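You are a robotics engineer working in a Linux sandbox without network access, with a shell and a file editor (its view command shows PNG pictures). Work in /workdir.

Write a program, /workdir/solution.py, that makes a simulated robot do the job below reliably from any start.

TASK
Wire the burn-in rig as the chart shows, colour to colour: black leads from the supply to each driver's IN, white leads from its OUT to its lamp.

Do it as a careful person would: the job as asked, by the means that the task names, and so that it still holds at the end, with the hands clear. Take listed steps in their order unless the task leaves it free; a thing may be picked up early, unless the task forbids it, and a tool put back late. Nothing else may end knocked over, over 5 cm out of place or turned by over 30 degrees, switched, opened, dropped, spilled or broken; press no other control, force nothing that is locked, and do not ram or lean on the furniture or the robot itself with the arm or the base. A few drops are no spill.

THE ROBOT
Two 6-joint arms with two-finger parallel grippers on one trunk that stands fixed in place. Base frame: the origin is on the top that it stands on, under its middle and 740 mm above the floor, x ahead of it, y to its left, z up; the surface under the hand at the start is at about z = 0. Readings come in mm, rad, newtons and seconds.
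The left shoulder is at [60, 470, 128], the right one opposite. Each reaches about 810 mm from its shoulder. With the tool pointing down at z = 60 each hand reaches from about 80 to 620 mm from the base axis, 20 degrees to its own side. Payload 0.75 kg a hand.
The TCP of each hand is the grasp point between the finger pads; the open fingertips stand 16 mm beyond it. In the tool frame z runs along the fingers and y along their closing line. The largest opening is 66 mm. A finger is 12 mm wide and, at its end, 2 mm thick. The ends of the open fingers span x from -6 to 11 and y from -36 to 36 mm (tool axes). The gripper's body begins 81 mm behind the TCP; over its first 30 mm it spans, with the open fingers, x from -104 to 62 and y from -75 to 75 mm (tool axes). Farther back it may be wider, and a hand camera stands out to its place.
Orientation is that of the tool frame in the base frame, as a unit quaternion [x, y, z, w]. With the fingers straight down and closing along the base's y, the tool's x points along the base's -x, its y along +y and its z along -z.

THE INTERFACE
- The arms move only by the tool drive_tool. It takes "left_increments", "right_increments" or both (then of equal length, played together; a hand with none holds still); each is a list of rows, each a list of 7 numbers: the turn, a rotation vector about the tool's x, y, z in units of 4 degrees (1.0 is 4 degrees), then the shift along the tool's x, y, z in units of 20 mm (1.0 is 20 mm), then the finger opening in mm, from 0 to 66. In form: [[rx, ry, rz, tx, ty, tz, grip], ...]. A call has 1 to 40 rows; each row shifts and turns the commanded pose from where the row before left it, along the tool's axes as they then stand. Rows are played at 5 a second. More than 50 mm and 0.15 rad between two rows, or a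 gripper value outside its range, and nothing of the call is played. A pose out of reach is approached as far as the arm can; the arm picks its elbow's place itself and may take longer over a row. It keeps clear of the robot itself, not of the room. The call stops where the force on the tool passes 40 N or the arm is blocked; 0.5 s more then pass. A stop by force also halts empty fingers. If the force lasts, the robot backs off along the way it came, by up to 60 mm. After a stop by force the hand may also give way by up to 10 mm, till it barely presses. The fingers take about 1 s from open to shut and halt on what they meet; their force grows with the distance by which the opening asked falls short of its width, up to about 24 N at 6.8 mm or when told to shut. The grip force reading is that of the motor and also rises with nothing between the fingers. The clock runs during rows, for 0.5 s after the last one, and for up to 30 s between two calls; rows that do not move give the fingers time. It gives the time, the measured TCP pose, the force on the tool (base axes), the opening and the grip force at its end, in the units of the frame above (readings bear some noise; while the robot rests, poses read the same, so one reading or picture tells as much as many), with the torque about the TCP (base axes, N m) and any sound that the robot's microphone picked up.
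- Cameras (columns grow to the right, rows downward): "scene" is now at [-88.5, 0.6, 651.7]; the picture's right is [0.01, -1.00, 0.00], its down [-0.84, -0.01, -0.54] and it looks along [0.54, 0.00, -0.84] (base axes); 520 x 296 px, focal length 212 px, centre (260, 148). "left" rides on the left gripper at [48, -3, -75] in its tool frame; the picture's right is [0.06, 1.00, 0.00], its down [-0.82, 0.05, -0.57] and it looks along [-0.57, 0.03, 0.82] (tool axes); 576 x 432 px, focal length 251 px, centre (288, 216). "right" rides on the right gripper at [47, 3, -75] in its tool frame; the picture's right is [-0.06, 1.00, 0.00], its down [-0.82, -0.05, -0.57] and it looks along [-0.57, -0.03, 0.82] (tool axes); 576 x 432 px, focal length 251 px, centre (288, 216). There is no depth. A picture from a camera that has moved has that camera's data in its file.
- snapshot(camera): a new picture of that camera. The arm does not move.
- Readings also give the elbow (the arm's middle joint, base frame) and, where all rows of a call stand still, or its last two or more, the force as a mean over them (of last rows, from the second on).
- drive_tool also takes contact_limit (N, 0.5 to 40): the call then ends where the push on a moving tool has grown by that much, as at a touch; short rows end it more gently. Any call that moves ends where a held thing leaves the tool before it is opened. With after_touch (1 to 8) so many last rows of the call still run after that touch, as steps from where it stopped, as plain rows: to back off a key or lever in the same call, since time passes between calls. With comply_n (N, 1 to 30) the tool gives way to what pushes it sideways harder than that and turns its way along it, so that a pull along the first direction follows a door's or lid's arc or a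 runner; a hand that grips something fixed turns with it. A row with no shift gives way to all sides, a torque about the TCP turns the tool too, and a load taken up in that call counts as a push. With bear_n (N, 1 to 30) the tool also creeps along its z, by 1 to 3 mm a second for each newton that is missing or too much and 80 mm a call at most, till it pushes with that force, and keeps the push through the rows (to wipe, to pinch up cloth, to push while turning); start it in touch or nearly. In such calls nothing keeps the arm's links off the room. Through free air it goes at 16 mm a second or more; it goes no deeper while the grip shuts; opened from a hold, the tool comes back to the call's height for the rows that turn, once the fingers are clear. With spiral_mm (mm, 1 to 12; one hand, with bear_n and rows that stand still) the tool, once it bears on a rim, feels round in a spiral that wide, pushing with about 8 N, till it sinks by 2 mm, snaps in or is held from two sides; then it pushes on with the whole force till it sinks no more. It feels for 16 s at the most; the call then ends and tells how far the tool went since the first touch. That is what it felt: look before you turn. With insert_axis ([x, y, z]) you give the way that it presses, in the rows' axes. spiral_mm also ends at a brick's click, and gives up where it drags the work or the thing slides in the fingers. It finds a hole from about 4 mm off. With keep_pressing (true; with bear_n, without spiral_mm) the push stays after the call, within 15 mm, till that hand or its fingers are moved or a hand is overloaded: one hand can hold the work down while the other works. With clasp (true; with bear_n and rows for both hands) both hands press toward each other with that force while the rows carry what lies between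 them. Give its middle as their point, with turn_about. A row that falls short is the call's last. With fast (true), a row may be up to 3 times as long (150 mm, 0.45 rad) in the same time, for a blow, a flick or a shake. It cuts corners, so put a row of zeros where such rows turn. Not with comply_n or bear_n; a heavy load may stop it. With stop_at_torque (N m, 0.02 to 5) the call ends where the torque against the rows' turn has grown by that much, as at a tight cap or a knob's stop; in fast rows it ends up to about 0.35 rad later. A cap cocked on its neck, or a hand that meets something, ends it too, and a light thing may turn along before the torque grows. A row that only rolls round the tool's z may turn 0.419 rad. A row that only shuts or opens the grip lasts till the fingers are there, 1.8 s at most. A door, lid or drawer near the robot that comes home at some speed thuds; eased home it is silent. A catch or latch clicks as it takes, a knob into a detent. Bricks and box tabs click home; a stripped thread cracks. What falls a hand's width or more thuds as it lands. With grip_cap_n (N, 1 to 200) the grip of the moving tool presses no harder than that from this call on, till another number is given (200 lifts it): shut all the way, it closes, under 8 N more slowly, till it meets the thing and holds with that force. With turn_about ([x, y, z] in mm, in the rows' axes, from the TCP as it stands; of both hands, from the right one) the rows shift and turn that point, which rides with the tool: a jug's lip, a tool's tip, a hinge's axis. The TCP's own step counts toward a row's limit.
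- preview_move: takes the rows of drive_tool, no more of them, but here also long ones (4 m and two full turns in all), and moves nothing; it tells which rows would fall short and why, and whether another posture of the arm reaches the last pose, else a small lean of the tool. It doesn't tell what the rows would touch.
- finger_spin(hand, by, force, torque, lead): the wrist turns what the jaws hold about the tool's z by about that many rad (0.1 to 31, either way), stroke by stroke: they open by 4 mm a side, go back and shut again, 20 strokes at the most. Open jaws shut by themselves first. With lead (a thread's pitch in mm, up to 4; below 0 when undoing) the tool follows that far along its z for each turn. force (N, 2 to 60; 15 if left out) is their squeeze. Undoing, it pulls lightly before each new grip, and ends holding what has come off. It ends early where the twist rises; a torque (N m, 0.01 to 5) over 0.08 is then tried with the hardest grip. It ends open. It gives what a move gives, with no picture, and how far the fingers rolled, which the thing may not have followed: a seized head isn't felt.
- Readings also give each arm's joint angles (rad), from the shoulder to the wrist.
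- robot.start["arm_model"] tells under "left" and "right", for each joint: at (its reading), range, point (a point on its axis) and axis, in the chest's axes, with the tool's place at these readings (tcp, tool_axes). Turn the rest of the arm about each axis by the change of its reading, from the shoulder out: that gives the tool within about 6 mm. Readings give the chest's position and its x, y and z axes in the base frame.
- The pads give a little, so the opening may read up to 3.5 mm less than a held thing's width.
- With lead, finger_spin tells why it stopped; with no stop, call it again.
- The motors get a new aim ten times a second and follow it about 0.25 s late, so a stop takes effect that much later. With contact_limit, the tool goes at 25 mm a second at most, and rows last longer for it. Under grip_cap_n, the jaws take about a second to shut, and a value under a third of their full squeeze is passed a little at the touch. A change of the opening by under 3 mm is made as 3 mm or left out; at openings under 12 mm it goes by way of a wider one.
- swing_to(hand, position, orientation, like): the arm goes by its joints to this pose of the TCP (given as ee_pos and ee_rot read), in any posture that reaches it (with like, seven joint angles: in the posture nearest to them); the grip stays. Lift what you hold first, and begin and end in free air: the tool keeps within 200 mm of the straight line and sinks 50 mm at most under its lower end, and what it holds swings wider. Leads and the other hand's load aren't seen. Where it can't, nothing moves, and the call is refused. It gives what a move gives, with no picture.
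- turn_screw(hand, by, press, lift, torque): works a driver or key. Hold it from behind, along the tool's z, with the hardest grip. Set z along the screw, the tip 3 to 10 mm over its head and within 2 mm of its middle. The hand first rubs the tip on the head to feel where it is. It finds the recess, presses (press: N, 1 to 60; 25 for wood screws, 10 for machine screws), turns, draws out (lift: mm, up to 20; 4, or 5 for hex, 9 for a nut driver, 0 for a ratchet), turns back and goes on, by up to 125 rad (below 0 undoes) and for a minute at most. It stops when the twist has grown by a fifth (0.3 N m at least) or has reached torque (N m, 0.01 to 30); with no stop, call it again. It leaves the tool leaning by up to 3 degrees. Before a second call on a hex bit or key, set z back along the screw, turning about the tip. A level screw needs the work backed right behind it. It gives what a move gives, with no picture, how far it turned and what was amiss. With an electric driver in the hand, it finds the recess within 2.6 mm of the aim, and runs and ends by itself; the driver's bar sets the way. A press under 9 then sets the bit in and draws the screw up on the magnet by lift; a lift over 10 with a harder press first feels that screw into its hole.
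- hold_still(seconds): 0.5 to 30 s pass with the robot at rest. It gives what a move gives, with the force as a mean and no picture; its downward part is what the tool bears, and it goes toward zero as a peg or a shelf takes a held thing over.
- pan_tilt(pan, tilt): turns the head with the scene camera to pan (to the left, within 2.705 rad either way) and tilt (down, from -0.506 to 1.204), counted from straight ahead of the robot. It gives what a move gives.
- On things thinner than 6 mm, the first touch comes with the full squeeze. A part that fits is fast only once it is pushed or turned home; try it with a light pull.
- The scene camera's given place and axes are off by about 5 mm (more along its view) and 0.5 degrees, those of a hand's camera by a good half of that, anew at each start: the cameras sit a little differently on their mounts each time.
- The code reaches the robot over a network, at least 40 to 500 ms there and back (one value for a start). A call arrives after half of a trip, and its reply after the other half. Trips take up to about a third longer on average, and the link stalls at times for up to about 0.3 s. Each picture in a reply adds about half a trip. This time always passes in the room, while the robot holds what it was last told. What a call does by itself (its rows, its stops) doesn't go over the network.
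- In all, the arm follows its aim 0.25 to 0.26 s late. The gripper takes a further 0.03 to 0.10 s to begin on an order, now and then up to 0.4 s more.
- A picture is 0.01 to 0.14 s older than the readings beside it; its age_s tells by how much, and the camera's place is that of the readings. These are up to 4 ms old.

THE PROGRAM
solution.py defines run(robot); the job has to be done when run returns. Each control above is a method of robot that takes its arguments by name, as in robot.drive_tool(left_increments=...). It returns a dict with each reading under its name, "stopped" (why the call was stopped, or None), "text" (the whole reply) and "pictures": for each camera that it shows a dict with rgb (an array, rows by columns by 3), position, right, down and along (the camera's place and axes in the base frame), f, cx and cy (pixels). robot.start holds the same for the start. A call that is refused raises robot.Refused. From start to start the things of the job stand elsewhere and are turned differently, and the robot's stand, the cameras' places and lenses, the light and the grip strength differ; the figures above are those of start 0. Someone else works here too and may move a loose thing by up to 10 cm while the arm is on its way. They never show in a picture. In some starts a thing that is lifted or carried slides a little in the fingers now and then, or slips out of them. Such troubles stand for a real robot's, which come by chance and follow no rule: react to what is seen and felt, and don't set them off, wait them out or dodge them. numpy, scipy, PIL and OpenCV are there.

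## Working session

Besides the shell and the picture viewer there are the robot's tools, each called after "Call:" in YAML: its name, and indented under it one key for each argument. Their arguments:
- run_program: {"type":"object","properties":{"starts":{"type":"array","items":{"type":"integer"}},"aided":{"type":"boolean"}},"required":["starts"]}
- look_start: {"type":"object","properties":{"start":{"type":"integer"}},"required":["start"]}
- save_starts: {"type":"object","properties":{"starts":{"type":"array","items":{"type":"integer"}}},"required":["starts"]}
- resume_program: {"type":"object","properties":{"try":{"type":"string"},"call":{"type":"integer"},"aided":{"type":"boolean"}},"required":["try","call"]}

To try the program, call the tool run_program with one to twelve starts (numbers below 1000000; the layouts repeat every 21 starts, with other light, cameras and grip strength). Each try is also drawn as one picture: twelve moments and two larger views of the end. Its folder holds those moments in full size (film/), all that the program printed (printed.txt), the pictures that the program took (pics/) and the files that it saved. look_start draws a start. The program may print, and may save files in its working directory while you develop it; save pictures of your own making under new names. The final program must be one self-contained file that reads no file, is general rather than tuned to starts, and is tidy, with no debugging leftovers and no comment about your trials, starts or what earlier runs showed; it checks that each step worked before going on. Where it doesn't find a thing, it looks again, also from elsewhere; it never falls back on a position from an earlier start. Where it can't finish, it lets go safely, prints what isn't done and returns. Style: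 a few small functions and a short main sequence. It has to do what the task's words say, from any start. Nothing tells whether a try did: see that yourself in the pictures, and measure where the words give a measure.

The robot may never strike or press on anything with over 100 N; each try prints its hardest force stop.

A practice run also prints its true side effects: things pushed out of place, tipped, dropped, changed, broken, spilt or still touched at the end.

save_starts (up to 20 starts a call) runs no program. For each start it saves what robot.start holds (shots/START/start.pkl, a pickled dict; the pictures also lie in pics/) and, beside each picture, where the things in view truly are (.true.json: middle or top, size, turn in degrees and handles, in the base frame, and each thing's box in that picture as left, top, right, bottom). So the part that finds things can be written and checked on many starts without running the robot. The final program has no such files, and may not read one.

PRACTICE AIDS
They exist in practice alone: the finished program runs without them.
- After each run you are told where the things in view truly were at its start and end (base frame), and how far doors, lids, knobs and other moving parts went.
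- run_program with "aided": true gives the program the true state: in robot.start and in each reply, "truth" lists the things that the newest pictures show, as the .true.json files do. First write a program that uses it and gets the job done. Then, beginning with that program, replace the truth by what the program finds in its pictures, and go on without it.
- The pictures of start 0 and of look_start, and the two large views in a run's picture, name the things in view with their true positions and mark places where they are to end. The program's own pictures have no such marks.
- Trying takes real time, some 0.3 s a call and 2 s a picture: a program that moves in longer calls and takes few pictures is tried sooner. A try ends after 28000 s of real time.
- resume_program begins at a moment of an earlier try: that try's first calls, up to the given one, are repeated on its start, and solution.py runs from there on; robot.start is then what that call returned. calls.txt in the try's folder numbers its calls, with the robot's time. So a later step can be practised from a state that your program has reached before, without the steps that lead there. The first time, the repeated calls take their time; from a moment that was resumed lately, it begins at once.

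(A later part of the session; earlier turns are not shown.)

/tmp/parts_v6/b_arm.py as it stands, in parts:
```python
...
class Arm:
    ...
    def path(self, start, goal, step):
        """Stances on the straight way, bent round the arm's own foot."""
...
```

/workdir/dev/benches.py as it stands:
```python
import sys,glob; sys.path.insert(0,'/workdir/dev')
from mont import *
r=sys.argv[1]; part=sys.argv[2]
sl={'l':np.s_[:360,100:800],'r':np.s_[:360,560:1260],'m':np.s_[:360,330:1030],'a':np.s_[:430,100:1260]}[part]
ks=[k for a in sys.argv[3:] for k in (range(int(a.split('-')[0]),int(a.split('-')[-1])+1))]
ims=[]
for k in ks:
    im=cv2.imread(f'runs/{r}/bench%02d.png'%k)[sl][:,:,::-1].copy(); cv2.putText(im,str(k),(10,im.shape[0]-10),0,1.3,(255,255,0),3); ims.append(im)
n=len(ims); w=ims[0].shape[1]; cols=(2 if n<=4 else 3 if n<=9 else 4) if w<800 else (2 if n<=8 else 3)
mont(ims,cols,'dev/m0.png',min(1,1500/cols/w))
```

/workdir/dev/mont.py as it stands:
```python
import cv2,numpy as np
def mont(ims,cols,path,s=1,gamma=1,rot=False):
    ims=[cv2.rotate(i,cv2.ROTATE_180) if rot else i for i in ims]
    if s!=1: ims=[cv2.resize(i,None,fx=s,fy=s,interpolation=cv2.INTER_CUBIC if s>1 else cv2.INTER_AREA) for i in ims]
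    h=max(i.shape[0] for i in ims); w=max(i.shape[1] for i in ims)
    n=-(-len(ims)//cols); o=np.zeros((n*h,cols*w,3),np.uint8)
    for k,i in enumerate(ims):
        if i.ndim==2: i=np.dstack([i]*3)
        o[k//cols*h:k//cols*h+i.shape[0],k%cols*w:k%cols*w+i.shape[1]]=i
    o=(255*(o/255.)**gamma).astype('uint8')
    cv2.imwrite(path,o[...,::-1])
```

Call:
run_program:
  starts: [61,65,47,58,56,42,53,39,45,46,48,49]
  aided: true

```text
start 61: the program ran to its end; ended at 2979 s after 1907 calls; force stops 0; side effects: none; picture: runs/036_start61/film.png
truly, at the start (base frame, mm): black lead middle [378.0, 224.0, 4.0]; round plug middle [383.0, 380.0, 8.0], turned -2.0 degrees; round plug middle [371.0, 68.0, 6.0], turned 179.0 degrees; black lead middle [281.0, -78.0, 3.0]; round plug middle [284.0, 78.0, 6.0], turned -2.0 degrees; round plug middle [275.0, -234.0, 6.0], turned 178.0 degrees; black lead middle [345.0, 302.0, 3.0]; round plug middle [363.0, 457.0, 6.0], turned -10.0 degrees; round plug middle [327.0, 147.0, 6.0], turned 174.0 degrees; black lead middle [314.0, -184.0, 3.0]; round plug middle [297.0, -29.0, 6.0], turned 6.0 degrees; round plug middle [327.0, -340.0, 6.0], turned -174.0 degrees; white lead middle [172.0, 308.0, 3.0]; flat plug middle [203.0, 492.0, 6.0], turned -10.0 degrees; flat plug middle [138.0, 125.0, 6.0], turned 170.0 degrees; white lead middle [221.0, -253.0, 3.0]
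truly, at the end (base frame, mm): black lead middle [339.0, 123.0, 29.0]; round plug middle [407.0, 167.0, 36.0], turned -90.0 degrees; black lead middle [337.0, -64.0, 27.0]; round plug middle [407.0, 29.0, 36.0], turned -89.0 degrees; round plug middle [407.0, -157.0, 36.0], turned -90.0 degrees; black lead middle [339.0, 156.0, 32.0]; round plug middle [407.0, 71.0, 36.0], turned -90.0 degrees; black lead middle [324.0, -47.0, 20.0]; round plug middle [407.0, -13.0, 36.0], turned -90.0 degrees; white lead middle [314.0, 376.0, 17.0]; white lead middle [308.0, -235.0, 18.0]; white lead middle [314.0, 289.0, 18.0]; flat plug middle [407.0, 209.0, 36.0], turned -90.0 degrees; white lead middle [335.0, -233.0, 22.0]; flat plug middle [406.0, -109.0, 36.0], turned -90.0 degrees; flat plug middle [406.0, -353.0, 35.0], turned -90.0 degrees
Looking again: the left hand holds 0.0 mm and not 14
All eight leads are plugged in.

start 65: the program ran to its end; ended at 2706 s after 1669 calls; force stops 0; side effects: none; picture: runs/036_start65/film.png
truly, at the start (base frame, mm): black lead middle [292.0, 149.0, 3.0]; round plug middle [279.0, 303.0, 6.0], turned -4.0 degrees; round plug middle [292.0, -6.0, 6.0], turned 175.0 degrees; black lead middle [378.0, -303.0, 4.0]; round plug middle [335.0, -152.0, 6.0], turned 15.0 degrees; round plug middle [408.0, -456.0, 6.0], turned -174.0 degrees; black lead middle [393.0, 133.0, 3.0]; round plug middle [388.0, 290.0, 6.0], turned 1.0 degrees; round plug middle [395.0, -23.0, 6.0], turned -179.0 degrees; black lead middle [364.0, -239.0, 3.0]; round plug middle [382.0, -84.0, 6.0], turned -4.0 degrees; round plug middle [353.0, -395.0, 6.0], turned 179.0 degrees; white lead middle [282.0, 251.0, 4.0];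 flat plug middle [333.0, 428.0, 6.0], turned -11.0 degrees; flat plug middle [250.0, 74.0, 6.0], turned -168.0 degrees; white lead middle [215.0, -359.0, 3.0]
truly, at the end (base frame, mm): black lead middle [336.0, 64.0, 24.0]; round plug middle [407.0, 157.0, 36.0], turned -119.0 degrees; round plug middle [406.0, -29.0, 36.0], turned -87.0 degrees; black lead middle [325.0, -134.0, 20.0]; round plug middle [407.0, -113.0, 36.0], turned -90.0 degrees; round plug middle [407.0, -167.0, 36.0], turned -90.0 degrees; black lead middle [323.0, 47.0, 22.0]; round plug middle [407.0, 67.0, 36.0], turned -90.0 degrees; round plug middle [407.0, 13.0, 36.0], turned -90.0 degrees; black lead middle [339.0, -166.0, 21.0]; round plug middle [407.0, -71.0, 36.0], turned -89.0 degrees; white lead middle [315.0, 189.0, 18.0]; flat plug middle [407.0, 109.0, 35.0], turned -90.0 degrees; white lead middle [330.0, -332.0, 26.0]; flat plug middle [407.0, -453.0, 36.0], turned -90.0 degrees; white lead middle [314.0, 276.0, 17.0]
All eight leads are plugged in.

start 47: the program ran to its end; ended at 2019 s after 1369 calls; force stops 0; side effects: none; picture: runs/036_start47/film.png
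truly, at the start (base frame, mm): black lead middle [370.0, 287.0, 3.0]; round plug middle [374.0, 443.0, 6.0], turned -2.0 degrees; round plug middle [362.0, 131.0, 6.0], turned 178.0 degrees; black lead middle [280.0, -199.0, 4.0]; round plug middle [275.0, -43.0, 6.0], turned 3.0 degrees; round plug middle [280.0, -355.0, 6.0], turned -178.0 degrees; black lead middle [385.0, 143.0, 3.0]; round plug middle [389.0, 299.0, 6.0], turned -2.0 degrees; round plug middle [377.0, -13.0, 6.0], turned 178.0 degrees; black lead middle [357.0, -115.0, 3.0]; round plug middle [315.0, 35.0, 6.0], turned 15.0 degrees; round plug middle [397.0, -266.0, 6.0], turned -165.0 degrees; white lead middle [160.0, 255.0, 3.0]; flat plug middle [183.0, 439.0, 6.0], turned -8.0 degrees; flat plug middle [134.0, 71.0, 6.0], turned 172.0 degrees; white lead middle [124.0, -98.0, 3.0]
truly, at the end (base frame, mm): black lead middle [338.0, 165.0, 24.0]; round plug middle [407.0, 257.0, 36.0], turned -90.0 degrees; round plug middle [407.0, 71.0, 37.0], turned -91.0 degrees; black lead middle [322.0, -36.0, 25.0]; round plug middle [407.0, -13.0, 37.0], turned -89.0 degrees; round plug middle [407.0, -67.0, 36.0], turned -90.0 degrees; black lead middle [326.0, 132.0, 22.0]; round plug middle [407.0, 113.0, 36.0], turned -90.0 degrees; round plug middle [407.0, 167.0, 36.0], turned -90.0 degrees; black lead middle [337.0, -64.0, 25.0]; round plug middle [407.0, 29.0, 36.0], turned -90.0 degrees; round plug middle [406.0, -157.0, 36.0], turned -90.0 degrees; white lead middle [314.0, 376.0, 17.0]; flat plug middle [407.0, 453.0, 35.0], turned -90.0 degrees; flat plug middle [407.0, 299.0, 35.0], turned -90.0 degrees; white lead middle [308.0, -236.0, 17.0]
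All eight leads are plugged in.

start 58: the program ran to its end; ended at 2491 s after 1763 calls; force stops 0; side effects: none; picture: runs/036_start58/film.png
truly, at the start (base frame, mm): black lead middle [336.0, 196.0, 4.0]; round plug middle [285.0, 343.0, 6.0], turned 11.0 degrees; round plug middle [400.0, 54.0, 6.0], turned -157.0 degrees; black lead middle [371.0, -181.0, 3.0]; round plug middle [386.0, -25.0, 6.0], turned -5.0 degrees; round plug middle [366.0, -336.0, 8.0], turned -172.0 degrees; black lead middle [360.0, 169.0, 3.0]; round plug middle [367.0, 319.0, 6.0], turned 15.0 degrees; round plug middle [341.0, 18.0, 6.0], turned -172.0 degrees; black lead middle [338.0, -294.0, 3.0]; round plug middle [365.0, -141.0, 6.0], turned -13.0 degrees; round plug middle [336.0, -450.0, 7.0], turned -174.0 degrees; white lead middle [146.0, 198.0, 3.0]; flat plug middle [188.0, 375.0, 6.0], turned -2.0 degrees; flat plug middle [106.0, 21.0, 6.0], turned -175.0 degrees; white lead middle [258.0, -217.0, 3.0]
truly, at the end (base frame, mm): black lead middle [337.0, 64.0, 26.0]; round plug middle [407.0, 157.0, 36.0], turned -90.0 degrees; round plug middle [407.0, -29.0, 36.0], turned -91.0 degrees; black lead middle [341.0, -165.0, 17.0]; round plug middle [407.0, -71.0, 36.0], turned -90.0 degrees; round plug middle [407.0, -257.0, 36.0], turned -90.0 degrees; black lead middle [324.0, 49.0, 19.0]; round plug middle [407.0, 67.0, 36.0], turned -91.0 degrees; round plug middle [407.0, 13.0, 36.0], turned -90.0 degrees; black lead middle [335.0, -123.0, 26.0]; round plug middle [407.0, -113.0, 36.0], turned -90.0 degrees; round plug middle [407.0, -167.0, 36.0], turned -90.0 degrees; white lead middle [314.0, 189.0, 21.0]; flat plug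 middle [407.0, 269.0, 36.0], turned -90.0 degrees; flat plug middle [407.0, 109.0, 36.0], turned -90.0 degrees; white lead middle [308.0, -334.0, 18.0]
All eight leads are plugged in.

start 56: the program ran to its end; ended at 2647 s after 1888 calls; force stops 0; side effects: none; picture: runs/036_start56/film.png
truly, at the start (base frame, mm): black lead middle [386.0, 151.0, 3.0]; round plug middle [383.0, 307.0, 6.0], turned 1.0 degrees; round plug middle [387.0, -5.0, 6.0], turned -179.0 degrees; black lead middle [361.0, -237.0, 3.0]; round plug middle [359.0, -81.0, 6.0], turned 0.0 degrees; round plug middle [361.0, -394.0, 7.0], turned -178.0 degrees; black lead middle [329.0, 210.0, 3.0]; round plug middle [283.0, 359.0, 6.0], turned 16.0 degrees; round plug middle [372.0, 59.0, 6.0], turned -164.0 degrees; black lead middle [368.0, -304.0, 3.0]; round plug middle [409.0, -154.0, 6.0], turned -15.0 degrees; round plug middle [325.0, -454.0, 6.0], turned 165.0 degrees; white lead middle [149.0, 69.0, 3.0]; flat plug middle [192.0, 249.0, 6.0], turned -12.0 degrees; flat plug middle [104.0, -111.0, 6.0], turned 172.0 degrees; white lead middle [237.0, -162.0, 3.0]
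truly, at the end (base frame, mm): black lead middle [337.0, 64.0, 27.0]; round plug middle [407.0, 157.0, 36.0], turned -90.0 degrees; round plug middle [407.0, -29.0, 36.0], turned -91.0 degrees; black lead middle [323.0, -144.0, 19.0]; round plug middle [407.0, -113.0, 36.0], turned -90.0 degrees; round plug middle [407.0, -167.0, 36.0], turned -89.0 degrees; black lead middle [323.0, 46.0, 19.0]; round plug middle [407.0, 67.0, 36.0], turned -91.0 degrees; round plug middle [407.0, 13.0, 35.0], turned -90.0 degrees; black lead middle [337.0, -165.0, 25.0]; round plug middle [407.0, -71.0, 36.0], turned -89.0 degrees; round plug middle [407.0, -257.0, 36.0], turned -90.0 degrees; white lead middle [313.0, 277.0, 16.0]; flat plug middle [407.0, 353.0, 35.0], turned -90.0 degrees; flat plug middle [406.0, 199.0, 35.0], turned -90.0 degrees; white lead middle [308.0, -335.0, 17.0]
All eight leads are plugged in.

start 42: the program ran to its end; ended at 2653 s after 1821 calls; force stops 0; side effects: none; picture: runs/036_start42/film.png
truly, at the start (base frame, mm): black lead middle [369.0, 313.0, 3.0]; round plug middle [366.0, 469.0, 6.0], turned 0.0 degrees; round plug middle [368.0, 156.0, 6.0], turned -180.0 degrees; black lead middle [337.0, -60.0, 3.0]; round plug middle [381.0, 89.0, 6.0], turned -17.0 degrees; round plug middle [289.0, -209.0, 6.0], turned 163.0 degrees; black lead middle [315.0, 214.0, 3.0]; round plug middle [347.0, 367.0, 6.0], turned -12.0 degrees; round plug middle [281.0, 61.0, 6.0], turned 168.0 degrees; black lead middle [395.0, -129.0, 3.0]; round plug middle [394.0, 27.0, 6.0], turned 0.0 degrees; round plug middle [393.0, -285.0, 6.0], turned 180.0 degrees; white lead middle [80.0, 152.0, 3.0]; flat plug middle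 [39.0, 333.0, 6.0], turned 12.0 degrees; flat plug middle [115.0, -31.0, 6.0], turned -167.0 degrees; white lead middle [142.0, -76.0, 4.0]
truly, at the end (base frame, mm): black lead middle [337.0, 164.0, 23.0]; round plug middle [406.0, 257.0, 36.0], turned -90.0 degrees; round plug middle [407.0, 71.0, 36.0], turned -90.0 degrees; black lead middle [322.0, -44.0, 24.0]; round plug middle [407.0, -13.0, 36.0], turned -90.0 degrees; round plug middle [407.0, -67.0, 36.0], turned -90.0 degrees; black lead middle [323.0, 143.0, 21.0]; round plug middle [407.0, 167.0, 35.0], turned -90.0 degrees; round plug middle [407.0, 113.0, 36.0], turned -90.0 degrees; black lead middle [338.0, -64.0, 24.0]; round plug middle [407.0, 29.0, 36.0], turned -90.0 degrees; round plug middle [407.0, -157.0, 36.0], turned -90.0 degrees; white lead middle [314.0, 289.0, 19.0]; flat plug middle [407.0, 369.0, 36.0], turned -90.0 degrees; flat plug middle [407.0, 209.0, 36.0], turned -90.0 degrees; white lead middle [308.0, -235.0, 19.0]
Looking again: the plug does not go into the green driver's socket for the white lead
All eight leads are plugged in.

start 53: the program ran to its end; ended at 3548 s after 2203 calls; force stops 0; side effects: none; picture: runs/036_start53/film.png
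truly, at the start (base frame, mm): black lead middle [359.0, 172.0, 3.0]; round plug middle [359.0, 328.0, 6.0], turned -1.0 degrees; round plug middle [356.0, 15.0, 6.0], turned 179.0 degrees; black lead middle [289.0, -278.0, 3.0]; round plug middle [287.0, -122.0, 6.0], turned 0.0 degrees; round plug middle [289.0, -434.0, 6.0], turned -180.0 degrees; black lead middle [315.0, 129.0, 3.0]; round plug middle [322.0, 285.0, 6.0], turned -3.0 degrees; round plug middle [305.0, -27.0, 6.0], turned 177.0 degrees; black lead middle [383.0, -141.0, 3.0]; round plug middle [400.0, 14.0, 6.0], turned -6.0 degrees; round plug middle [363.0, -296.0, 6.0], turned 171.0 degrees; white lead middle [149.0, 179.0, 3.0]; flat plug middle [145.0, 365.0, 6.0], turned 1.0 degrees; flat plug middle [150.0, -7.0, 6.0], turned -179.0 degrees; white lead middle [187.0, -339.0, 3.0]
truly, at the end (base frame, mm): black lead middle [337.0, 64.0, 26.0]; round plug middle [407.0, 157.0, 36.0], turned -90.0 degrees; round plug middle [407.0, -29.0, 36.0], turned -91.0 degrees; black lead middle [337.0, -164.0, 24.0]; round plug middle [407.0, -71.0, 36.0], turned -90.0 degrees; black lead middle [324.0, 47.0, 19.0]; round plug middle [407.0, 67.0, 36.0], turned -90.0 degrees; round plug middle [407.0, 13.0, 36.0], turned -90.0 degrees; black lead middle [322.0, -144.0, 24.0]; round plug middle [407.0, -113.0, 36.0], turned -90.0 degrees; white lead middle [314.0, 276.0, 17.0]; flat plug middle [407.0, 199.0, 35.0], turned -90.0 degrees; white lead middle [330.0, -331.0, 27.0]; flat plug middle [407.0, -453.0, 36.0], turned -90.0 degrees; white lead middle [314.0, 189.0, 17.0]; flat plug middle [407.0, 269.0, 35.0], turned -90.0 degrees
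Looking again: a flat plug lay on its side
Looking again: a flat plug lay on its side
Looking again: a flat plug lay on its side
Looking again: a flat plug lay on its side
Looking again: a flat plug lay on its side
Looking again: the right arm did not get there: it fell short
Looking again: the right arm did not get there: it fell short
Looking again: a flat plug lay on its side
All eight leads are plugged in.

start 39: the program ran to its end; ended at 2445 s after 1625 calls; force stops 0; side effects: none; picture: runs/036_start39/film.png
truly, at the start (base frame, mm): black lead middle [334.0, 228.0, 3.0]; round plug middle [290.0, 377.0, 6.0], turned 7.0 degrees; round plug middle [377.0, 79.0, 6.0], turned -169.0 degrees; black lead middle [365.0, -235.0, 4.0]; round plug middle [364.0, -81.0, 6.0], turned -8.0 degrees; round plug middle [346.0, -387.0, 6.0], turned 162.0 degrees; black lead middle [306.0, 197.0, 4.0]; round plug middle [338.0, 349.0, 6.0], turned -19.0 degrees; round plug middle [290.0, 42.0, 6.0], turned 175.0 degrees; black lead middle [361.0, -151.0, 3.0]; round plug middle [401.0, -2.0, 6.0], turned -5.0 degrees; round plug middle [326.0, -301.0, 6.0], turned -180.0 degrees; white lead middle [187.0, 317.0, 3.0]; flat plug middle [185.0, 503.0, 6.0], turned 0.0 degrees; flat plug middle [185.0, 131.0, 6.0], turned 180.0 degrees; white lead middle [215.0, -254.0, 3.0]
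truly, at the end (base frame, mm): black lead middle [324.0, 145.0, 19.0]; black lead middle [323.0, -46.0, 23.0]; round plug middle [407.0, -13.0, 36.0], turned -90.0 degrees; round plug middle [407.0, -67.0, 36.0], turned -90.0 degrees; black lead middle [336.0, 165.0, 26.0]; round plug middle [407.0, 71.0, 37.0], turned -91.0 degrees; round plug middle [407.0, 257.0, 36.0], turned -90.0 degrees; black lead middle [336.0, -65.0, 25.0]; round plug middle [407.0, 29.0, 36.0], turned -91.0 degrees; white lead middle [314.0, 289.0, 20.0]; flat plug middle [407.0, 369.0, 35.0], turned -90.0 degrees; flat plug middle [407.0, 209.0, 35.0], turned -90.0 degrees; white lead middle [331.0, -230.0, 23.0]; flat plug middle [407.0, -110.0, 36.0], turned -89.0 degrees; flat plug middle [406.0, -353.0, 36.0], turned -91.0 degrees; white lead middle [314.0, 376.0, 17.0]
All eight leads are plugged in.

start 45: the program ran to its end; ended at 2433 s after 1440 calls; force stops 0; side effects: none; picture: runs/036_start45/film.png
truly, at the start (base frame, mm): black lead middle [331.0, 177.0, 3.0]; round plug middle [282.0, 326.0, 6.0], turned 18.0 degrees; round plug middle [378.0, 28.0, 6.0], turned -162.0 degrees; black lead middle [371.0, -197.0, 3.0]; round plug middle [360.0, -41.0, 6.0], turned 4.0 degrees; round plug middle [379.0, -353.0, 6.0], turned -176.0 degrees; black lead middle [366.0, 314.0, 4.0]; round plug middle [390.0, 467.0, 6.0], turned -3.0 degrees; round plug middle [317.0, 167.0, 6.0], turned 162.0 degrees; black lead middle [314.0, -150.0, 3.0]; round plug middle [318.0, 6.0, 6.0], turned -2.0 degrees; round plug middle [308.0, -306.0, 6.0], turned 178.0 degrees; white lead middle [176.0, 256.0, 3.0]; flat plug middle [193.0, 441.0, 6.0],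 turned -6.0 degrees; flat plug middle [155.0, 71.0, 6.0], turned 174.0 degrees; white lead middle [196.0, -128.0, 3.0]
truly, at the end (base frame, mm): black lead middle [338.0, 163.0, 21.0]; round plug middle [406.0, 257.0, 36.0], turned -89.0 degrees; round plug middle [407.0, 71.0, 35.0], turned -90.0 degrees; black lead middle [337.0, -64.0, 26.0]; round plug middle [406.0, 29.0, 36.0], turned -89.0 degrees; round plug middle [407.0, -157.0, 36.0], turned -90.0 degrees; black lead middle [323.0, 133.0, 19.0]; round plug middle [407.0, 167.0, 35.0], turned -90.0 degrees; round plug middle [407.0, 113.0, 36.0], turned -90.0 degrees; black lead middle [324.0, -47.0, 19.0]; round plug middle [407.0, -13.0, 36.0], turned -90.0 degrees; round plug middle [407.0, -67.0, 36.0], turned -90.0 degrees; white lead middle [314.0, 376.0, 19.0]; flat plug middle [407.0, 453.0, 36.0], turned -90.0 degrees; flat plug middle [407.0, 299.0, 35.0], turned -90.0 degrees; white lead middle [309.0, -234.0, 19.0]
All eight leads are plugged in.

start 46: the program ran to its end; ended at 2820 s after 1725 calls; force stops 0; side effects: none; picture: runs/036_start46/film.png
truly, at the start (base frame, mm): black lead middle [291.0, 121.0, 3.0]; round plug middle [255.0, 273.0, 6.0], turned 13.0 degrees; round plug middle [325.0, -31.0, 6.0], turned -167.0 degrees; black lead middle [227.0, -232.0, 3.0]; round plug middle [224.0, -76.0, 6.0], turned 0.0 degrees; round plug middle [226.0, -388.0, 6.0], turned -180.0 degrees; black lead middle [310.0, 281.0, 3.0]; round plug middle [311.0, 438.0, 6.0], turned -1.0 degrees; round plug middle [308.0, 125.0, 6.0], turned 179.0 degrees; black lead middle [321.0, -276.0, 3.0]; round plug middle [340.0, -121.0, 6.0], turned -8.0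 degrees; round plug middle [299.0, -431.0, 6.0], turned 172.0 degrees; white lead middle [185.0, 305.0, 3.0]; flat plug middle [208.0, 490.0, 6.0], turned -8.0 degrees; flat plug middle [159.0, 121.0, 6.0], turned 172.0 degrees; white lead middle [271.0, -338.0, 3.0]
truly, at the end (base frame, mm): black lead middle [287.0, 114.0, 26.0]; round plug middle [357.0, 207.0, 36.0], turned -90.0 degrees; round plug middle [357.0, 21.0, 36.0], turned -90.0 degrees; black lead middle [273.0, -87.0, 19.0]; round plug middle [357.0, -63.0, 36.0], turned -90.0 degrees; round plug middle [357.0, -117.0, 36.0], turned -90.0 degrees; black lead middle [274.0, 98.0, 19.0]; round plug middle [357.0, 117.0, 36.0], turned -90.0 degrees; round plug middle [357.0, 63.0, 36.0], turned -90.0 degrees; black lead middle [287.0, -115.0, 26.0]; round plug middle [357.0, -21.0, 36.0], turned -90.0 degrees; round plug middle [357.0, -207.0, 36.0], turned -90.0 degrees; white lead middle [265.0, 239.0, 18.0]; flat plug middle [357.0, 319.0, 35.0], turned -90.0 degrees; flat plug middle [357.0, 159.0, 36.0], turned -90.0 degrees; white lead middle [282.0, -280.0, 21.0]
Looking again: the right arm did not get there: it fell short
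Looking again: the right arm did not get there: it fell short
Looking again: the right arm did not get there: it fell short
Looking again: the left arm did not get there: it fell short
All eight leads are plugged in.

start 48: the program ran to its end; ended at 2620 s after 1735 calls; force stops 0; side effects: none; picture: runs/036_start48/film.png
truly, at the start (base frame, mm): black lead middle [404.0, 152.0, 3.0]; round plug middle [396.0, 308.0, 6.0], turned 2.0 degrees; round plug middle [410.0, -4.0, 6.0], turned -178.0 degrees; black lead middle [256.0, -226.0, 3.0]; round plug middle [275.0, -73.0, 6.0], turned 4.0 degrees; round plug middle [215.0, -375.0, 6.0], turned 172.0 degrees; black lead middle [316.0, 167.0, 3.0]; round plug middle [329.0, 323.0, 6.0], turned -6.0 degrees; round plug middle [299.0, 12.0, 6.0], turned 174.0 degrees; black lead middle [367.0, -287.0, 3.0]; round plug middle [327.0, -136.0, 6.0], turned 14.0 degrees; round plug middle [405.0, -439.0, 6.0], turned -166.0 degrees; white lead middle [100.0, 115.0, 3.0]; flat plug middle [43.0, 292.0, 6.0], turned 17.0 degrees; flat plug middle [153.0, -64.0, 6.0], turned -163.0 degrees; white lead middle [189.0, -335.0, 3.0]
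truly, at the end (base frame, mm): black lead middle [327.0, 33.0, 29.0]; round plug middle [407.0, 13.0, 36.0], turned -91.0 degrees; round plug middle [407.0, 67.0, 36.0], turned -90.0 degrees; black lead middle [323.0, -144.0, 22.0]; round plug middle [407.0, -113.0, 36.0], turned -90.0 degrees; round plug middle [407.0, -167.0, 36.0], turned -90.0 degrees; black lead middle [339.0, 64.0, 22.0]; round plug middle [407.0, 157.0, 36.0], turned -90.0 degrees; round plug middle [407.0, -29.0, 36.0], turned -91.0 degrees; black lead middle [338.0, -164.0, 22.0]; round plug middle [407.0, -71.0, 36.0], turned -90.0 degrees; round plug middle [407.0, -257.0, 35.0], turned -90.0 degrees; white lead middle [314.0, 190.0, 18.0]; flat plug middle [407.0, 269.0, 35.0], turned -90.0 degrees; flat plug middle [407.0, 109.0, 35.0], turned -90.0 degrees; white lead middle [308.0, -335.0, 18.0]
All eight leads are plugged in.

start 49: the program ran to its end; ended at 2935 s after 1506 calls; force stops 0; side effects: none; picture: runs/036_start49/film.png
truly, at the start (base frame, mm): black lead middle [387.0, 241.0, 3.0]; round plug middle [395.0, 397.0, 6.0], turned -3.0 degrees; round plug middle [377.0, 85.0, 6.0], turned 177.0 degrees; black lead middle [284.0, -258.0, 4.0]; round plug middle [293.0, -102.0, 6.0], turned -1.0 degrees; round plug middle [278.0, -414.0, 6.0], turned -176.0 degrees; black lead middle [346.0, 59.0, 3.0]; round plug middle [309.0, 211.0, 6.0], turned 13.0 degrees; round plug middle [380.0, -94.0, 6.0], turned -167.0 degrees; black lead middle [267.0, -189.0, 3.0]; round plug middle [274.0, -34.0, 6.0], turned 5.0 degrees; round plug middle [254.0, -343.0, 6.0], turned -176.0 degrees; white lead middle [133.0, 64.0, 3.0]; flat plug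 middle [83.0, 243.0, 6.0], turned 18.0 degrees; flat plug middle [160.0, -119.0, 6.0], turned -175.0 degrees; white lead middle [133.0, -149.0, 3.0]
truly, at the end (base frame, mm): black lead middle [339.0, 58.0, 18.0]; round plug middle [407.0, -29.0, 35.0], turned -90.0 degrees; black lead middle [337.0, -164.0, 24.0]; round plug middle [407.0, -71.0, 36.0], turned -90.0 degrees; black lead middle [323.0, 46.0, 22.0]; round plug middle [407.0, 67.0, 36.0], turned -90.0 degrees; round plug middle [407.0, 13.0, 36.0], turned -90.0 degrees; black lead middle [323.0, -144.0, 22.0]; round plug middle [407.0, -167.0, 36.0], turned -90.0 degrees; white lead middle [315.0, 190.0, 19.0]; white lead middle [329.0, -331.0, 26.0]; flat plug middle [406.0, -453.0, 35.0], turned -92.0 degrees; white lead middle [314.0, 276.0, 18.0]; flat plug middle [407.0, 199.0, 36.0], turned -90.0 degrees; white lead middle [309.0, -334.0, 18.0]; flat plug middle [407.0, -299.0, 36.0], turned -90.0 degrees
All eight leads are plugged in.
```

```bash
cd /workdir && cp -r parts /tmp/parts_v7; python3 dev/s.py 036 | cut -c1-330; grep -h -B1 -A1 "SHORT" runs/036_*/detail.txt | cut -c1-330 | head -30
```

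```text
036_start39 c23 f15  p p B B B B p p B B B B W W p W W p W W p W W 
      23:inspected 16; end real 1609 cpu 163
036_start42 c24 f15  p p B B B B p p p B B B B W Wxx! W W W W W p p W W 
      15:the plug does not go into the green driver's socket for the white lead; 24:inspected 16; end real 1704 cpu 177
036_start45 c21 f15  p p p B B B B p B B B B W W W W W W p W W 
      21:inspected 16; end real 1560 cpu 161
036_start46 c29 f15  p B B B B p p p B B B B W W p W! p W p W W! W! p W W W! p W W 
      16:the right arm did not get there: it fell short; 21:the right arm did not get there: it fell short; 22:the right arm did not get there: it fell short; 26:the left arm did not get there: it fell short; 29:inspected 16; end real 1716 cpu 178
036_start47 c20 f15  p p p B B B B B B B B W W W W W W p W W 
      20:inspected 16; end real 1414 cpu 150
036_start48 c25 f15  B B p p p p B B B B p B B W W p p Wx W p W W p W W 
      25:inspected 16; end real 1669 cpu 180
036_start49 c23 f15  p B s p B B B B B p p B B W W W W p W W p W W 
      23:inspected 16; end real 1676 cpu 170
036_start53 c36 f15  p p p s B B p B B p s B B B B W W p W! p W! W! W! W! W! W! p W! W W p W W p W W 
      19:a flat plug lay on its side; 21:a flat plug lay on its side; 22:a flat plug lay on its side; 23:a flat plug lay on its side; 24:a flat plug lay on its side; 25:the right arm did not get there: it fell short; 26:the right arm did not get there: it fell short; 28:a flat plug lay on its side; 29:inspected 11; 36:inspected 
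036_start56 c25 f15  p p p p p p B B B B p p B B p B B W W W W W W W W 
      25:inspected 16; end real 1729 cpu 200
036_start58 c23 f15  p p p B B p B B B B p p B B W W W W W W p Wx W 
      23:inspected 16; end real 1628 cpu 179
036_start61 c29 f15  p p p! p p p p p B B p B B p s B B p B Bx(7) W W W W W W p W W 
      3:the left hand holds 0.0 mm and not 14; 29:inspected 16; end real 1871 cpu 212
036_start65 c22 f15  p p B B B B p B s B B s B W W W W W W p W W 
      22:inspected 16; end real 1704 cpu 163
  no way r [-247.8 -216.6  100.  -102.6    0.     0. ] [-247.8 -216.6  100.  -102.6    0.     0. ]
  SHORT time: 1670.2
left_ee_pos: [245.7, 412.7, 300.2]
--
  no way r [-247.8 -216.8  100.  -102.6    0.     0. ] [-247.8 -216.8  100.  -102.6    0.     0. ]
  SHORT time: 2095.1
left_ee_pos: [245.3, 413.2, 301.4]
--
  no way r [-248.  -216.3  100.  -102.4    0.     0. ] [-248.  -216.3  100.  -102.4    0.     0. ]
  SHORT time: 2150.9
left_ee_pos: [245.3, 413.1, 301.3]
--
  no way l [-309.2  247.5  100.    96.     0.     0. ] [-309.2  247.5  100.    96.     0.     0. ]
  SHORT time: 2484.2
left_ee_pos: [73.3, 245.7, 112.9]
--
  no way r [-200.9 -273.3  100.  -136.8    0.     0. ] [-200.9 -273.3  100.  -136.8    0.     0. ]
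  SHORT time: 2457.3
left_ee_pos: [246.3, 415.8, 302.0]
--
  no way r [-200.9 -273.3  100.  -136.2    0.     0. ] [-200.9 -273.3  100.  -136.2    0.     0. ]
  SHORT time: 2515.4
left_ee_pos: [247.6, 415.5, 301.1]
```

```bash
cd /workdir && grep -n -i "short" runs/036_start46/calls.txt | head -3 | cut -c1-300; grep -B8 -A4 "press False" runs/036_*/detail.txt | grep -v "leads\|pile\|height\|cycle\|close" | sed 's/runs.036_start//; s/.detail.txt//' | cut -c1-140 | head -60; grep -v "leads\|height\|pile\|close" runs/036_start53/detail.txt | sed -n '/cycle 18 /,/cycle 30 /p' | cut -c1-130 | grep -v "_ee_\|_wrist\|_ft\|_finger\|joint\|elbow"; python3 dev/benches.py 036_start53 r 16-30
```

```text
42-  job l white plug [-202.2  131.4  -90.9] lean 0.0 -> 249 [-75 249   0   0]
42-   held 12.8 off [ 0.5 -1.5 -0.1 -0.1  0.4 -0.2]
42-   in hand [-0.4 -0.  10.9] -> [-1.3  1.2 10. ] pitch 1 gap 12.8 hole [ 0.   0.3 -0.2]
42-   felt 1.4
42:   press False 1.8 [-0.4, -0.4, -5.0]
42-   in hand [-1.3  1.2 10. ] -> [-0.6  1.3  8.5] pitch -4 gap 12.8 hole [ 0.   0.3 -0.2]
42-   felt 1.7
42:   press False 2.1 [4.2, -2.4, 5.0]
42-  TROUBLE in seat : the plug does not go into the green driver's socket for the white lead
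--
48-  job l white plug [-201.8  383.6   93.8] lean 0.0 -> 319 [-75 319   0   0]
48-   held 12.8 off [ 1.1  0.1 -0.3 -0.2 -0.1 -0.1]
48-   in hand [-2.   0.  10.7] -> [-0.2 -0.8  8.6] pitch -2 gap 12.8 hole [0.  0.  0.1]
48-   felt 1.9
48:   press False 5.8 [4.2, -1.7, -1.3]
48-   in hand [-0.2 -0.8  8.6] -> [-0.2 -1.2  8.9] pitch -1 gap 13.0 hole [ 0.  -0.2  0.1]
48-   felt 1.8
48-   press True 8.2 [-0.9, 0.0, -3.0]
--
58-   held 14.1 off [ 1.3 -1.   2.7  0.1  0.5  0.2]
58-  job l white plug [-236.6  377.5   98. ] lean 6.0 -> 319 [-75 319   0   0]
58-   held 12.9 off [ 0.4 -0.6  0.6 -0.3 -0.4 -0.4]
58-   in hand [-2.7  0.  11.8] -> [-2.1 -0.9 10.6] pitch -1 gap 12.9 hole [ 0.   0.1 -0.5]
58-   felt 0.8
58:   press False 2.2 [5.8, -3.2, 3.9]
58-   in hand [-2.1 -0.9 10.6] -> [-1.6 -1.1 10.1] pitch -2 gap 12.9 hole [ 0.   0.2 -0.3]
58-   felt 3.3
58-   press True 9.2 [-1.0, 0.0, -0.7]
--
61-  job l black plug [-225.1    4.7 -120.9] lean 0.0 -> 21 [-75  21   0   0]
61-   held 13.0 off [ 0.4  0.2 -0.1  0.1 -0.1  0.1]
61-   in hand [-2.4 -0.  10.9] -> [-1.5  0.  12.1] pitch 2 gap 13.0 hole [ 0.  -0.1 -0.3]
61-   felt 0.9
61:   press False 6.4 [-7.2, 8.9, -5.6]
61-   in hand [-1.5  0.  12.1] -> [-1.   0.2 13. ] pitch 7 gap 13.0 hole [ 0.  -0.1 -0.2]
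61-   felt 3.1
61-   press True 9.9 [-3.8, 4.8, -3.3]
== cycle 18 filled 10 t 1848.0 call 1158 real 1243
  job r white plug [ -63.2 -251.2   83.6] lean 0.0 -> shift [-281.7  -12.6  136.     0. ]
   held 12.9 off [-0.3 -0.1  0.4  0.3  0.3  0.1]
== cycle 19 filled 10 t 1869.9 call 1213 real 1291
  job r white plug [-149.2 -319.9  -94.4] lean 0.0 -> -319 [ -75 -319    0    0]
   held 10.8 off [ 2.  -0.6  0.4 -0.4  0.2  0.5]
   rolled None [-125.3 -337.   103.2 -120.3    0.1  -61.2] 24.0
  TROUBLE in do : a flat plug lay on its side
== cycle 20 filled 10 t 1958.3 call 1259 real 1338
  job r white plug [-268.5  -48.3  154. ] lean 0.0 -> shift [-228.2  109.7   98.9    0. ]
   held 10.8 off [ 1.8  0.1  0.   0.1 -0.1  0.1]
== cycle 21 filled 10 t 2038.6 call 1305 real 1376
  job r white plug [-169.8 -249.8  -80.5] lean 0.0 -> -319 [ -75 -319    0    0]
   held 10.8 off [-1.7 -1.  -0.6 -0.4 -0.3  0.1]
   rolled None [-145.4 -259.   104.6 -104.9    0.7  -61.8] 24.0
  TROUBLE in do : a flat plug lay on its side
== cycle 22 filled 10 t 2115.0 call 1352 real 1412
  job r white plug [-181.2 -251.8 -100. ] lean 0.0 -> -319 [ -75 -319    0    0]
   held 10.8 off [-0.3  1.1  1.5  0.  -0.2  0.1]
   rolled None [-159.5 -264.9  105.2 -121.3    0.4  -61.6] 24.0
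  TROUBLE in do : a flat plug lay on its side
== cycle 23 filled 10 t 2193.2 call 1398 real 1450
  job r white plug [-192.8 -254.9 -115.4] lean 0.0 -> -319 [ -75 -319    0    0]
   held 10.8 off [-0.6  0.7  0.6  0.2 -0.6  0.2]
   rolled None [-168.7 -268.   105.1 -111.8   -0.1  -61.3] 24.0
  TROUBLE in do : a flat plug lay on its side
== cycle 24 filled 10 t 2271.8 call 1443 real 1484
  job r white plug [-203.2 -252.3 -122. ] lean -6.0 -> -319 [ -75 -319    0    0]
   held 10.8 off [ 2.1  0.4  0.3 -0.1 -0.5  0. ]
   rolled None [-177.6 -270.2  103.6 -118.4   -0.   -61.2] 24.0
  TROUBLE in do : a flat plug lay on its side
== cycle 25 filled 10 t 2348.9 call 1488 real 1524
  job r white plug [-202.2 -274.5 -136.8] lean -11.0 -> -319 [ -75 -319    0    0]
  no way r [-202.2 -274.5  100.  -136.8    0.     0. ] [-202.2 -274.5  100.  -136.8    0.     0. ]
  no way r [-200.9 -273.3  100.  -136.8    0.     0. ] [-200.9 -273.3  100.  -136.8    0.     0. ]
  SHORT time: 2457.3
  TROUBLE in drive : the right arm did not get there: it fell short
== cycle 26 filled 10 t 2427.9 call 1524 real 1548
  job r white plug [-202.2 -274.6 -136.2] lean -11.0 -> -319 [ -75 -319    0    0]
  no way r [-202.2 -274.6  100.  -136.2    0.     0. ] [-202.2 -274.6  100.  -136.2    0.     0. ]
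  no way r [-200.9 -273.3  100.  -136.2    0.     0. ] [-200.9 -273.3  100.  -136.2    0.     0. ]
  SHORT time: 2515.4
  TROUBLE in drive : the right arm did not get there: it fell short
== cycle 27 filled 10 t 2484.9 call 1560 real 1579
  job l white plug [-220.9    8.9  -47.1] lean 0.0 -> shift [-200.9  150.9  -90.1    0. ]
   held 10.8 off [ 1.  -0.2  5.4 -0.1  0.1  0.1]
== cycle 28 filled 10 t 2598.3 call 1609 real 1612
  job r white plug [-200.5 -217.8  -90. ] lean 0.0 -> -319 [ -75 -319    0    0]
   held 10.8 off [ 0.2  0.6 -0.2 -0.1 -0.1  0.3]
   rolled None [-176.1 -228.7  104.8 -112.8    0.   -61.5] 24.0
  TROUBLE in do : a flat plug lay on its side
== cycle 29 filled 10 t 2620.1 call 1654 real 1649
  job r white plug [-198.6 -223.9 -109. ] lean 0.0 -> -319 [ -75 -319    0    0]
   held 12.9 off [0.6 0.2 1.6 0.  0.  0.4]
   in hand [-2.3 -0.  12.6] -> [-2.2  0.6 12. ] pitch -1 gap 12.9 hole [0.  0.5 0.4]
   felt 1.7
   press True 9.4 [3.9, -0.4, -3.0]
   inspected 11
== cycle 30 filled 11 t 2800.8 call 1742 real 1722
```

View /workdir/dev/m0.png

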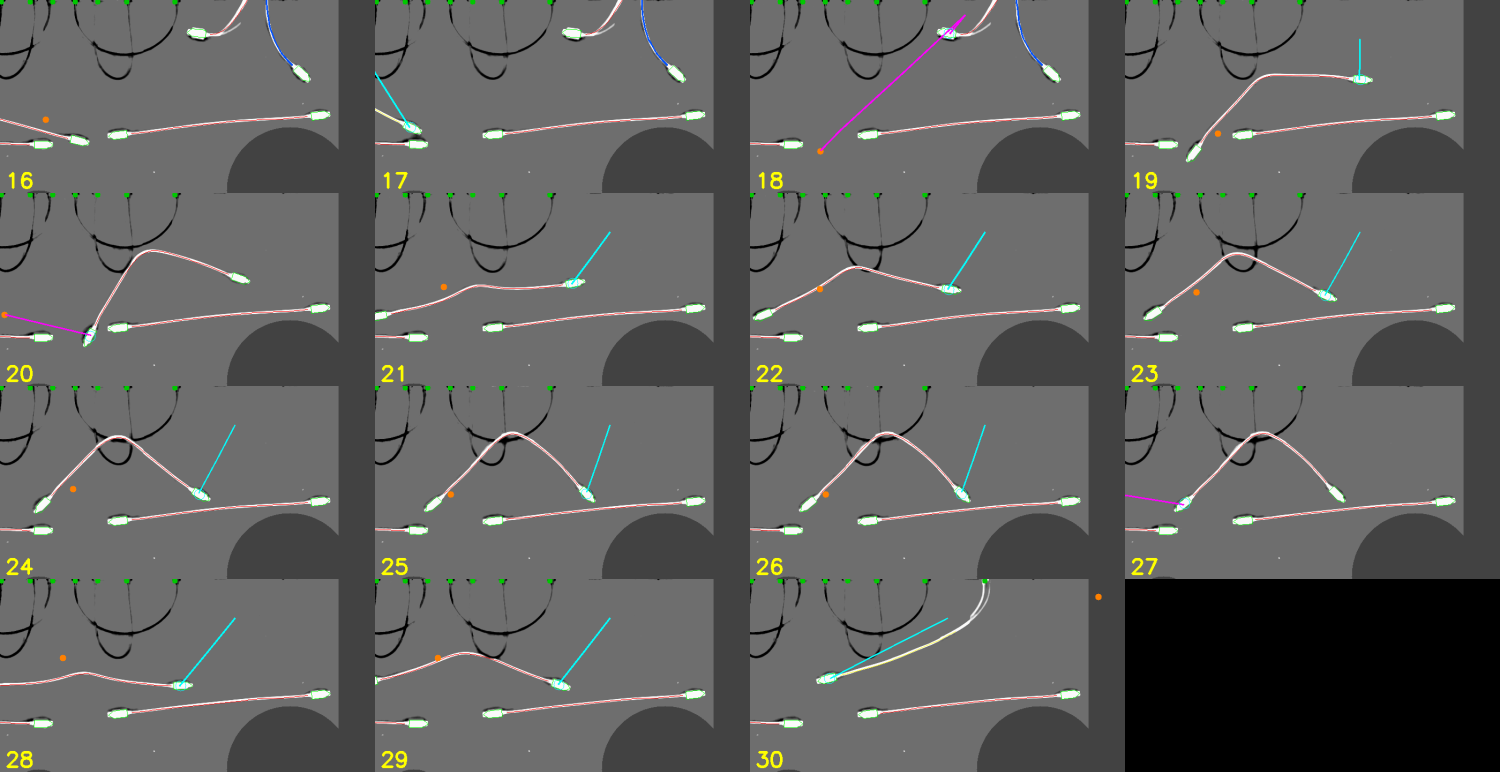

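```bash
cd /workdir && grep -n -A22 "SHORT" runs/036_start46/fine.txt | grep -v "^[0-9]*-left\|^[0-9]*-right" | head -8 | cut -c1-250; cat dev/x_short.py; grep -A14 "job l white plug \[-202.2  131.4" runs/036_start42/fine.txt | head -1;  awk '/job l white plug \[-202.2  131.4/{f=1} f&&/line_up|feel|press|seat/{print} /TROUBLE/{if(f)exit}' runs/036_start42/fine.txt | cut -c1-140 | head -24
```

```text
820:  SHORT time: 1670.2
829-  TROUBLE in drive : the right arm did not get there: it fell short
830-     1674.0 park r [-123.8 -419.9  294.     0.    -1.2    0.2] 65.5 [-4.2, -0.9, -5.7]  
831-     1674.9 anchor r [-123.8 -419.9  294.     0.    -1.2    0.2] 65.5 [-0.1, 0.2, 3.3]  
832-== cycle 17 filled 10 t 1641.0 call 1012 real 1114
833-     1680.4 sweep l [-148.9   22.2  176.8  -90.1   -3.6    0.3] 65.9 [-4.4, 12.4, -4.1]  
834-     1682.7 sweep l [-148.9  105.   180.3  -89.9   -4.8    0.2] 65.9 [3.7, -11.1, 4.1]  
835-     1684.8 sweep l [-149.8  187.9  181.5  -90.2   -6.4    0.5] 65.9 [5.1, -7.6, 3.3]  

def wire(rig):
    arm = rig.arms[0]
    st = np.array([-278, 26, 22, -96, 0, 50.])
    print(arm.gets_through(lifted(st, 100), st), arm.gets_through(lifted(st, 100)))
    try:
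        arm.move(lifted(st, 100)); arm.move(st, step=10)
    except Trouble as t:
        print(t)
    print(arm.reply["text"][:300], [k for k in arm.reply])
    stand_clear(rig.arms)
    print(arm.stance)
    rig.filled = set(range(16))
  job l white plug [-202.2  131.4  -90.9] lean 0.0 -> 249 [-75 249   0   0]
     1651.1 line_up l [-58.5 248.6  46.6  -0.1   0.1   0.1] 12.8 [-6.6, 3.7, 0.4]  
     1653.0 line_up l [-33.9 249.1  45.3  -0.1  -0.4  -0.2] 12.8 [-7.0, 3.5, 0.2]  
     1654.0 line_up l [-32.7 248.3  46.5   0.   -0.1  -0.1] 12.8 [-1.1, 0.5, -5.6]  
     1657.1 feel l [-31.1 247.2  46.6   0.2   1.2  -0.1] 12.8 [8.2, -4.6, -0.9]  
     1658.5 feel l [-26.5 247.2  45.7   0.    0.7  -0.3] 12.8 [-7.8, 2.5, 0.1]  
     1659.5 feel l [-26.8 248.3  45.8   0.    0.5   0. ] 12.8 [5.3, -3.0, -0.1]  
     1660.9 feel l [-22.2 248.4  46.7   0.    1.   -0.2] 12.8 [-13.5, 2.8, 3.3]  
     1664.5 feel l [-21.9 248.2  46.2  -0.2   1.1  -0. ] 12.8 [-8.5, 2.3, -6.3]  
     1668.1 feel l [-21.2 247.5  45.2   0.1   1.   -0.2] 12.8 [-8.4, 4.4, -5.0]  
     1671.7 feel l [-22.1 248.3  43.7  -0.2   1.    0.1] 12.8 [-7.3, 3.0, -3.4]  
     1672.9 press l [-22.  248.3  44.    0.    0.6   0. ] 12.8 [-12.4, 3.0, -3.9]  
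     1674.1 press l [-21.8 248.3  44.1  -0.4   0.5   0. ] 12.8 [-15.0, 0.6, -7.4]  
     1675.3 press l [-21.7 248.2  44.2   0.    0.5   0. ] 12.8 [-16.6, -1.2, -9.4]  
     1676.5 press l [-21.5 248.1  44.4   0.    0.5   0. ] 12.8 [-16.9, -0.8, -9.5]  
     1677.5 press l [-21.7 248.   44.3   0.    0.5   0. ] 12.8 [-0.4, -0.4, -5.0]  
   press False 1.8 [-0.4, -0.4, -5.0]
     1678.9 seat l [-30.8 249.2  44.9   0.2   1.1   0.1] 12.8 [8.6, -3.5, -1.7]  
     1680.4 line_up l [-59.3 248.3  45.6   0.3   1.2  -0.1] 12.8 [7.9, -3.8, -0.8]  
     1682.3 line_up l [-34.  247.7  44.   -0.1   0.7  -0. ] 12.8 [-8.3, 3.8, -0.5]  
     1683.3 line_up l [-33.2 248.3  45.2  -0.2   0.9   0.1] 12.8 [0.6, 0.3, -5.0]  
     1686.1 feel l [-30.  246.9  43.3  -0.1  -4.7  -0.2] 12.8 [-7.3, 4.0, -1.2]  
     1687.5 feel l [-24.7 247.9  42.9  -0.3  -4.4   0. ] 12.8 [-7.9, 4.6, 0.1]  
     1688.5 feel l [-24.4 246.7  44.2  -0.2  -4.4  -0.2] 12.8 [2.2, -2.1, -3.2]  
     1689.5 feel l [-25.4 248.1  43.7   0.1  -4.5   0.1] 12.8 [7.6, -3.9, -1.9]  
```

```bash
cd /workdir && python3 dev/benches.py 036_start53 r 1-12; grep "job\|cycle" runs/036_start53/detail.txt | head -26 | grep job | cut -c1-120; python3 - <<'E'
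import sys; sys.path.insert(0,'dev')
from mont import *
import glob
a=cv2.imread('dev/m0.png')[:,:,::-1]
f=sorted(glob.glob('runs/036_start53/film/*')); print([x[-12:] for x in f])
b=np.hstack([cv2.resize(cv2.imread(x)[:,:,::-1],(500,284)) for x in f[4:7]])
cv2.imwrite('dev/m0.png',np.vstack([a,b])[:,:,::-1])
E
sed -n '812,829p' runs/036_start46/fine.txt | cut -c1-200
```

```text
  job l black plug [-114.    23.6  -90.4] lean 0.0 -> shift [-193.4   45.5 -108.1    0. ]
  job r black plug [-132.2  -70.    88.4] lean 0.0 -> shift [-191.9  -31.9   99.8    0. ]
  job l black plug [-58.4 378.6 -95.3] lean 0.0 -> shift [-78.5 560.6 -88.2   0. ]
  job r black cable [ -52.3 -212.8   88.3] lean 0.0 -> shift [-179.2 -238.3   62.1    0. ]
  job l black plug [-196.2   42.8 -109.2] lean 0.0 -> 63 [-75  63   0   0]
  job l black plug [-100.4  318.1   78.7] lean 0.0 -> 117 [-75 117   0   0]
  job r black plug [-41.2   7.8  56.2] lean -12.0 -> shift [-223.6   26.7   64.9   -6. ]
  job l black plug [-67.2 247.4 -83.6] lean 0.0 -> 21 [-75  21   0 -15]
  job l black plug [-120.8  274.5   84.9] lean 0.0 -> 207 [-75 207   0   0]
  job r white plug [-115.2 -501.3 -102.6] lean 0.0 -> shift [-134.5 -439.5 -110.9    0. ]
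  job r white cable [ -15.7 -141.3   96. ] lean -32.0 -> shift [ -79.2 -278.1   68.8  -32. ]
  job r black plug [-136.1 -335.9  -76.6] lean 0.0 -> -207 [ -75 -207    0    0]
  job r black plug [-189.2  -29.    73.8] lean 0.0 -> -21 [-75 -21   0   0]
['lm/00_0s.png', 'm/01_73s.png', '/02_164s.png', '/03_321s.png', '/04_625s.png', '/05_857s.png', '06_1303s.png', '07_1783s.png', '08_2318s.png', '09_2709s.png', '10_3167s.png', '11_3548s.png']
     1657.2 sweep r [-153.4 -436.6  182.3   90.1  -11.9   -0.8] 65.5 [4.2, 3.0, 2.8]  
     1659.3 sweep r [-151.8 -517.   180.    90.   -14.    -1.2] 65.5 [6.2, 1.3, 2.9]  
     1663.5 park r [-124.6 -420.4  299.7   -0.1   -0.1    0.2] 65.5 [-4.2, -1.6, -5.6]  
  leads white 6 []
  job r white plug [-247.8 -216.6 -102.6] lean -11.0 -> -319 [ -75 -319    0    0]
  no way r [-247.8 -216.6  100.  -102.6    0.     0. ] [-247.8 -216.6  100.  -102.6    0.     0. ]
  no way r [-247.8 -216.6  100.  -102.6    0.     0. ] [-247.8 -216.6  100.  -102.6    0.     0. ]
     1670.2 look_closely r [-239.3 -227.1  108.9  -97.6   -0.1    0. ] 65.5 [0.4, -3.5, 0.9]  
  SHORT time: 1670.2
left_ee_pos: [245.7, 412.7, 300.2]
left_ee_rot: [-0.001, 1.0, -0.021, -0.015]
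left_wrist_force: [-0.3, 0.9, -0.7]
left_ft_torque: [-0.03, -0.03, -0.03]
left_finger_gap: 65.9
left_finger_force: 0.0
left_joint angles: [0.25, -0.501, 0.0, 1.801, 0.049, 1.859, 0.267]
left_elbow: [-28.9, 492
  TROUBLE in drive : the right arm did not get there: it fell short
```

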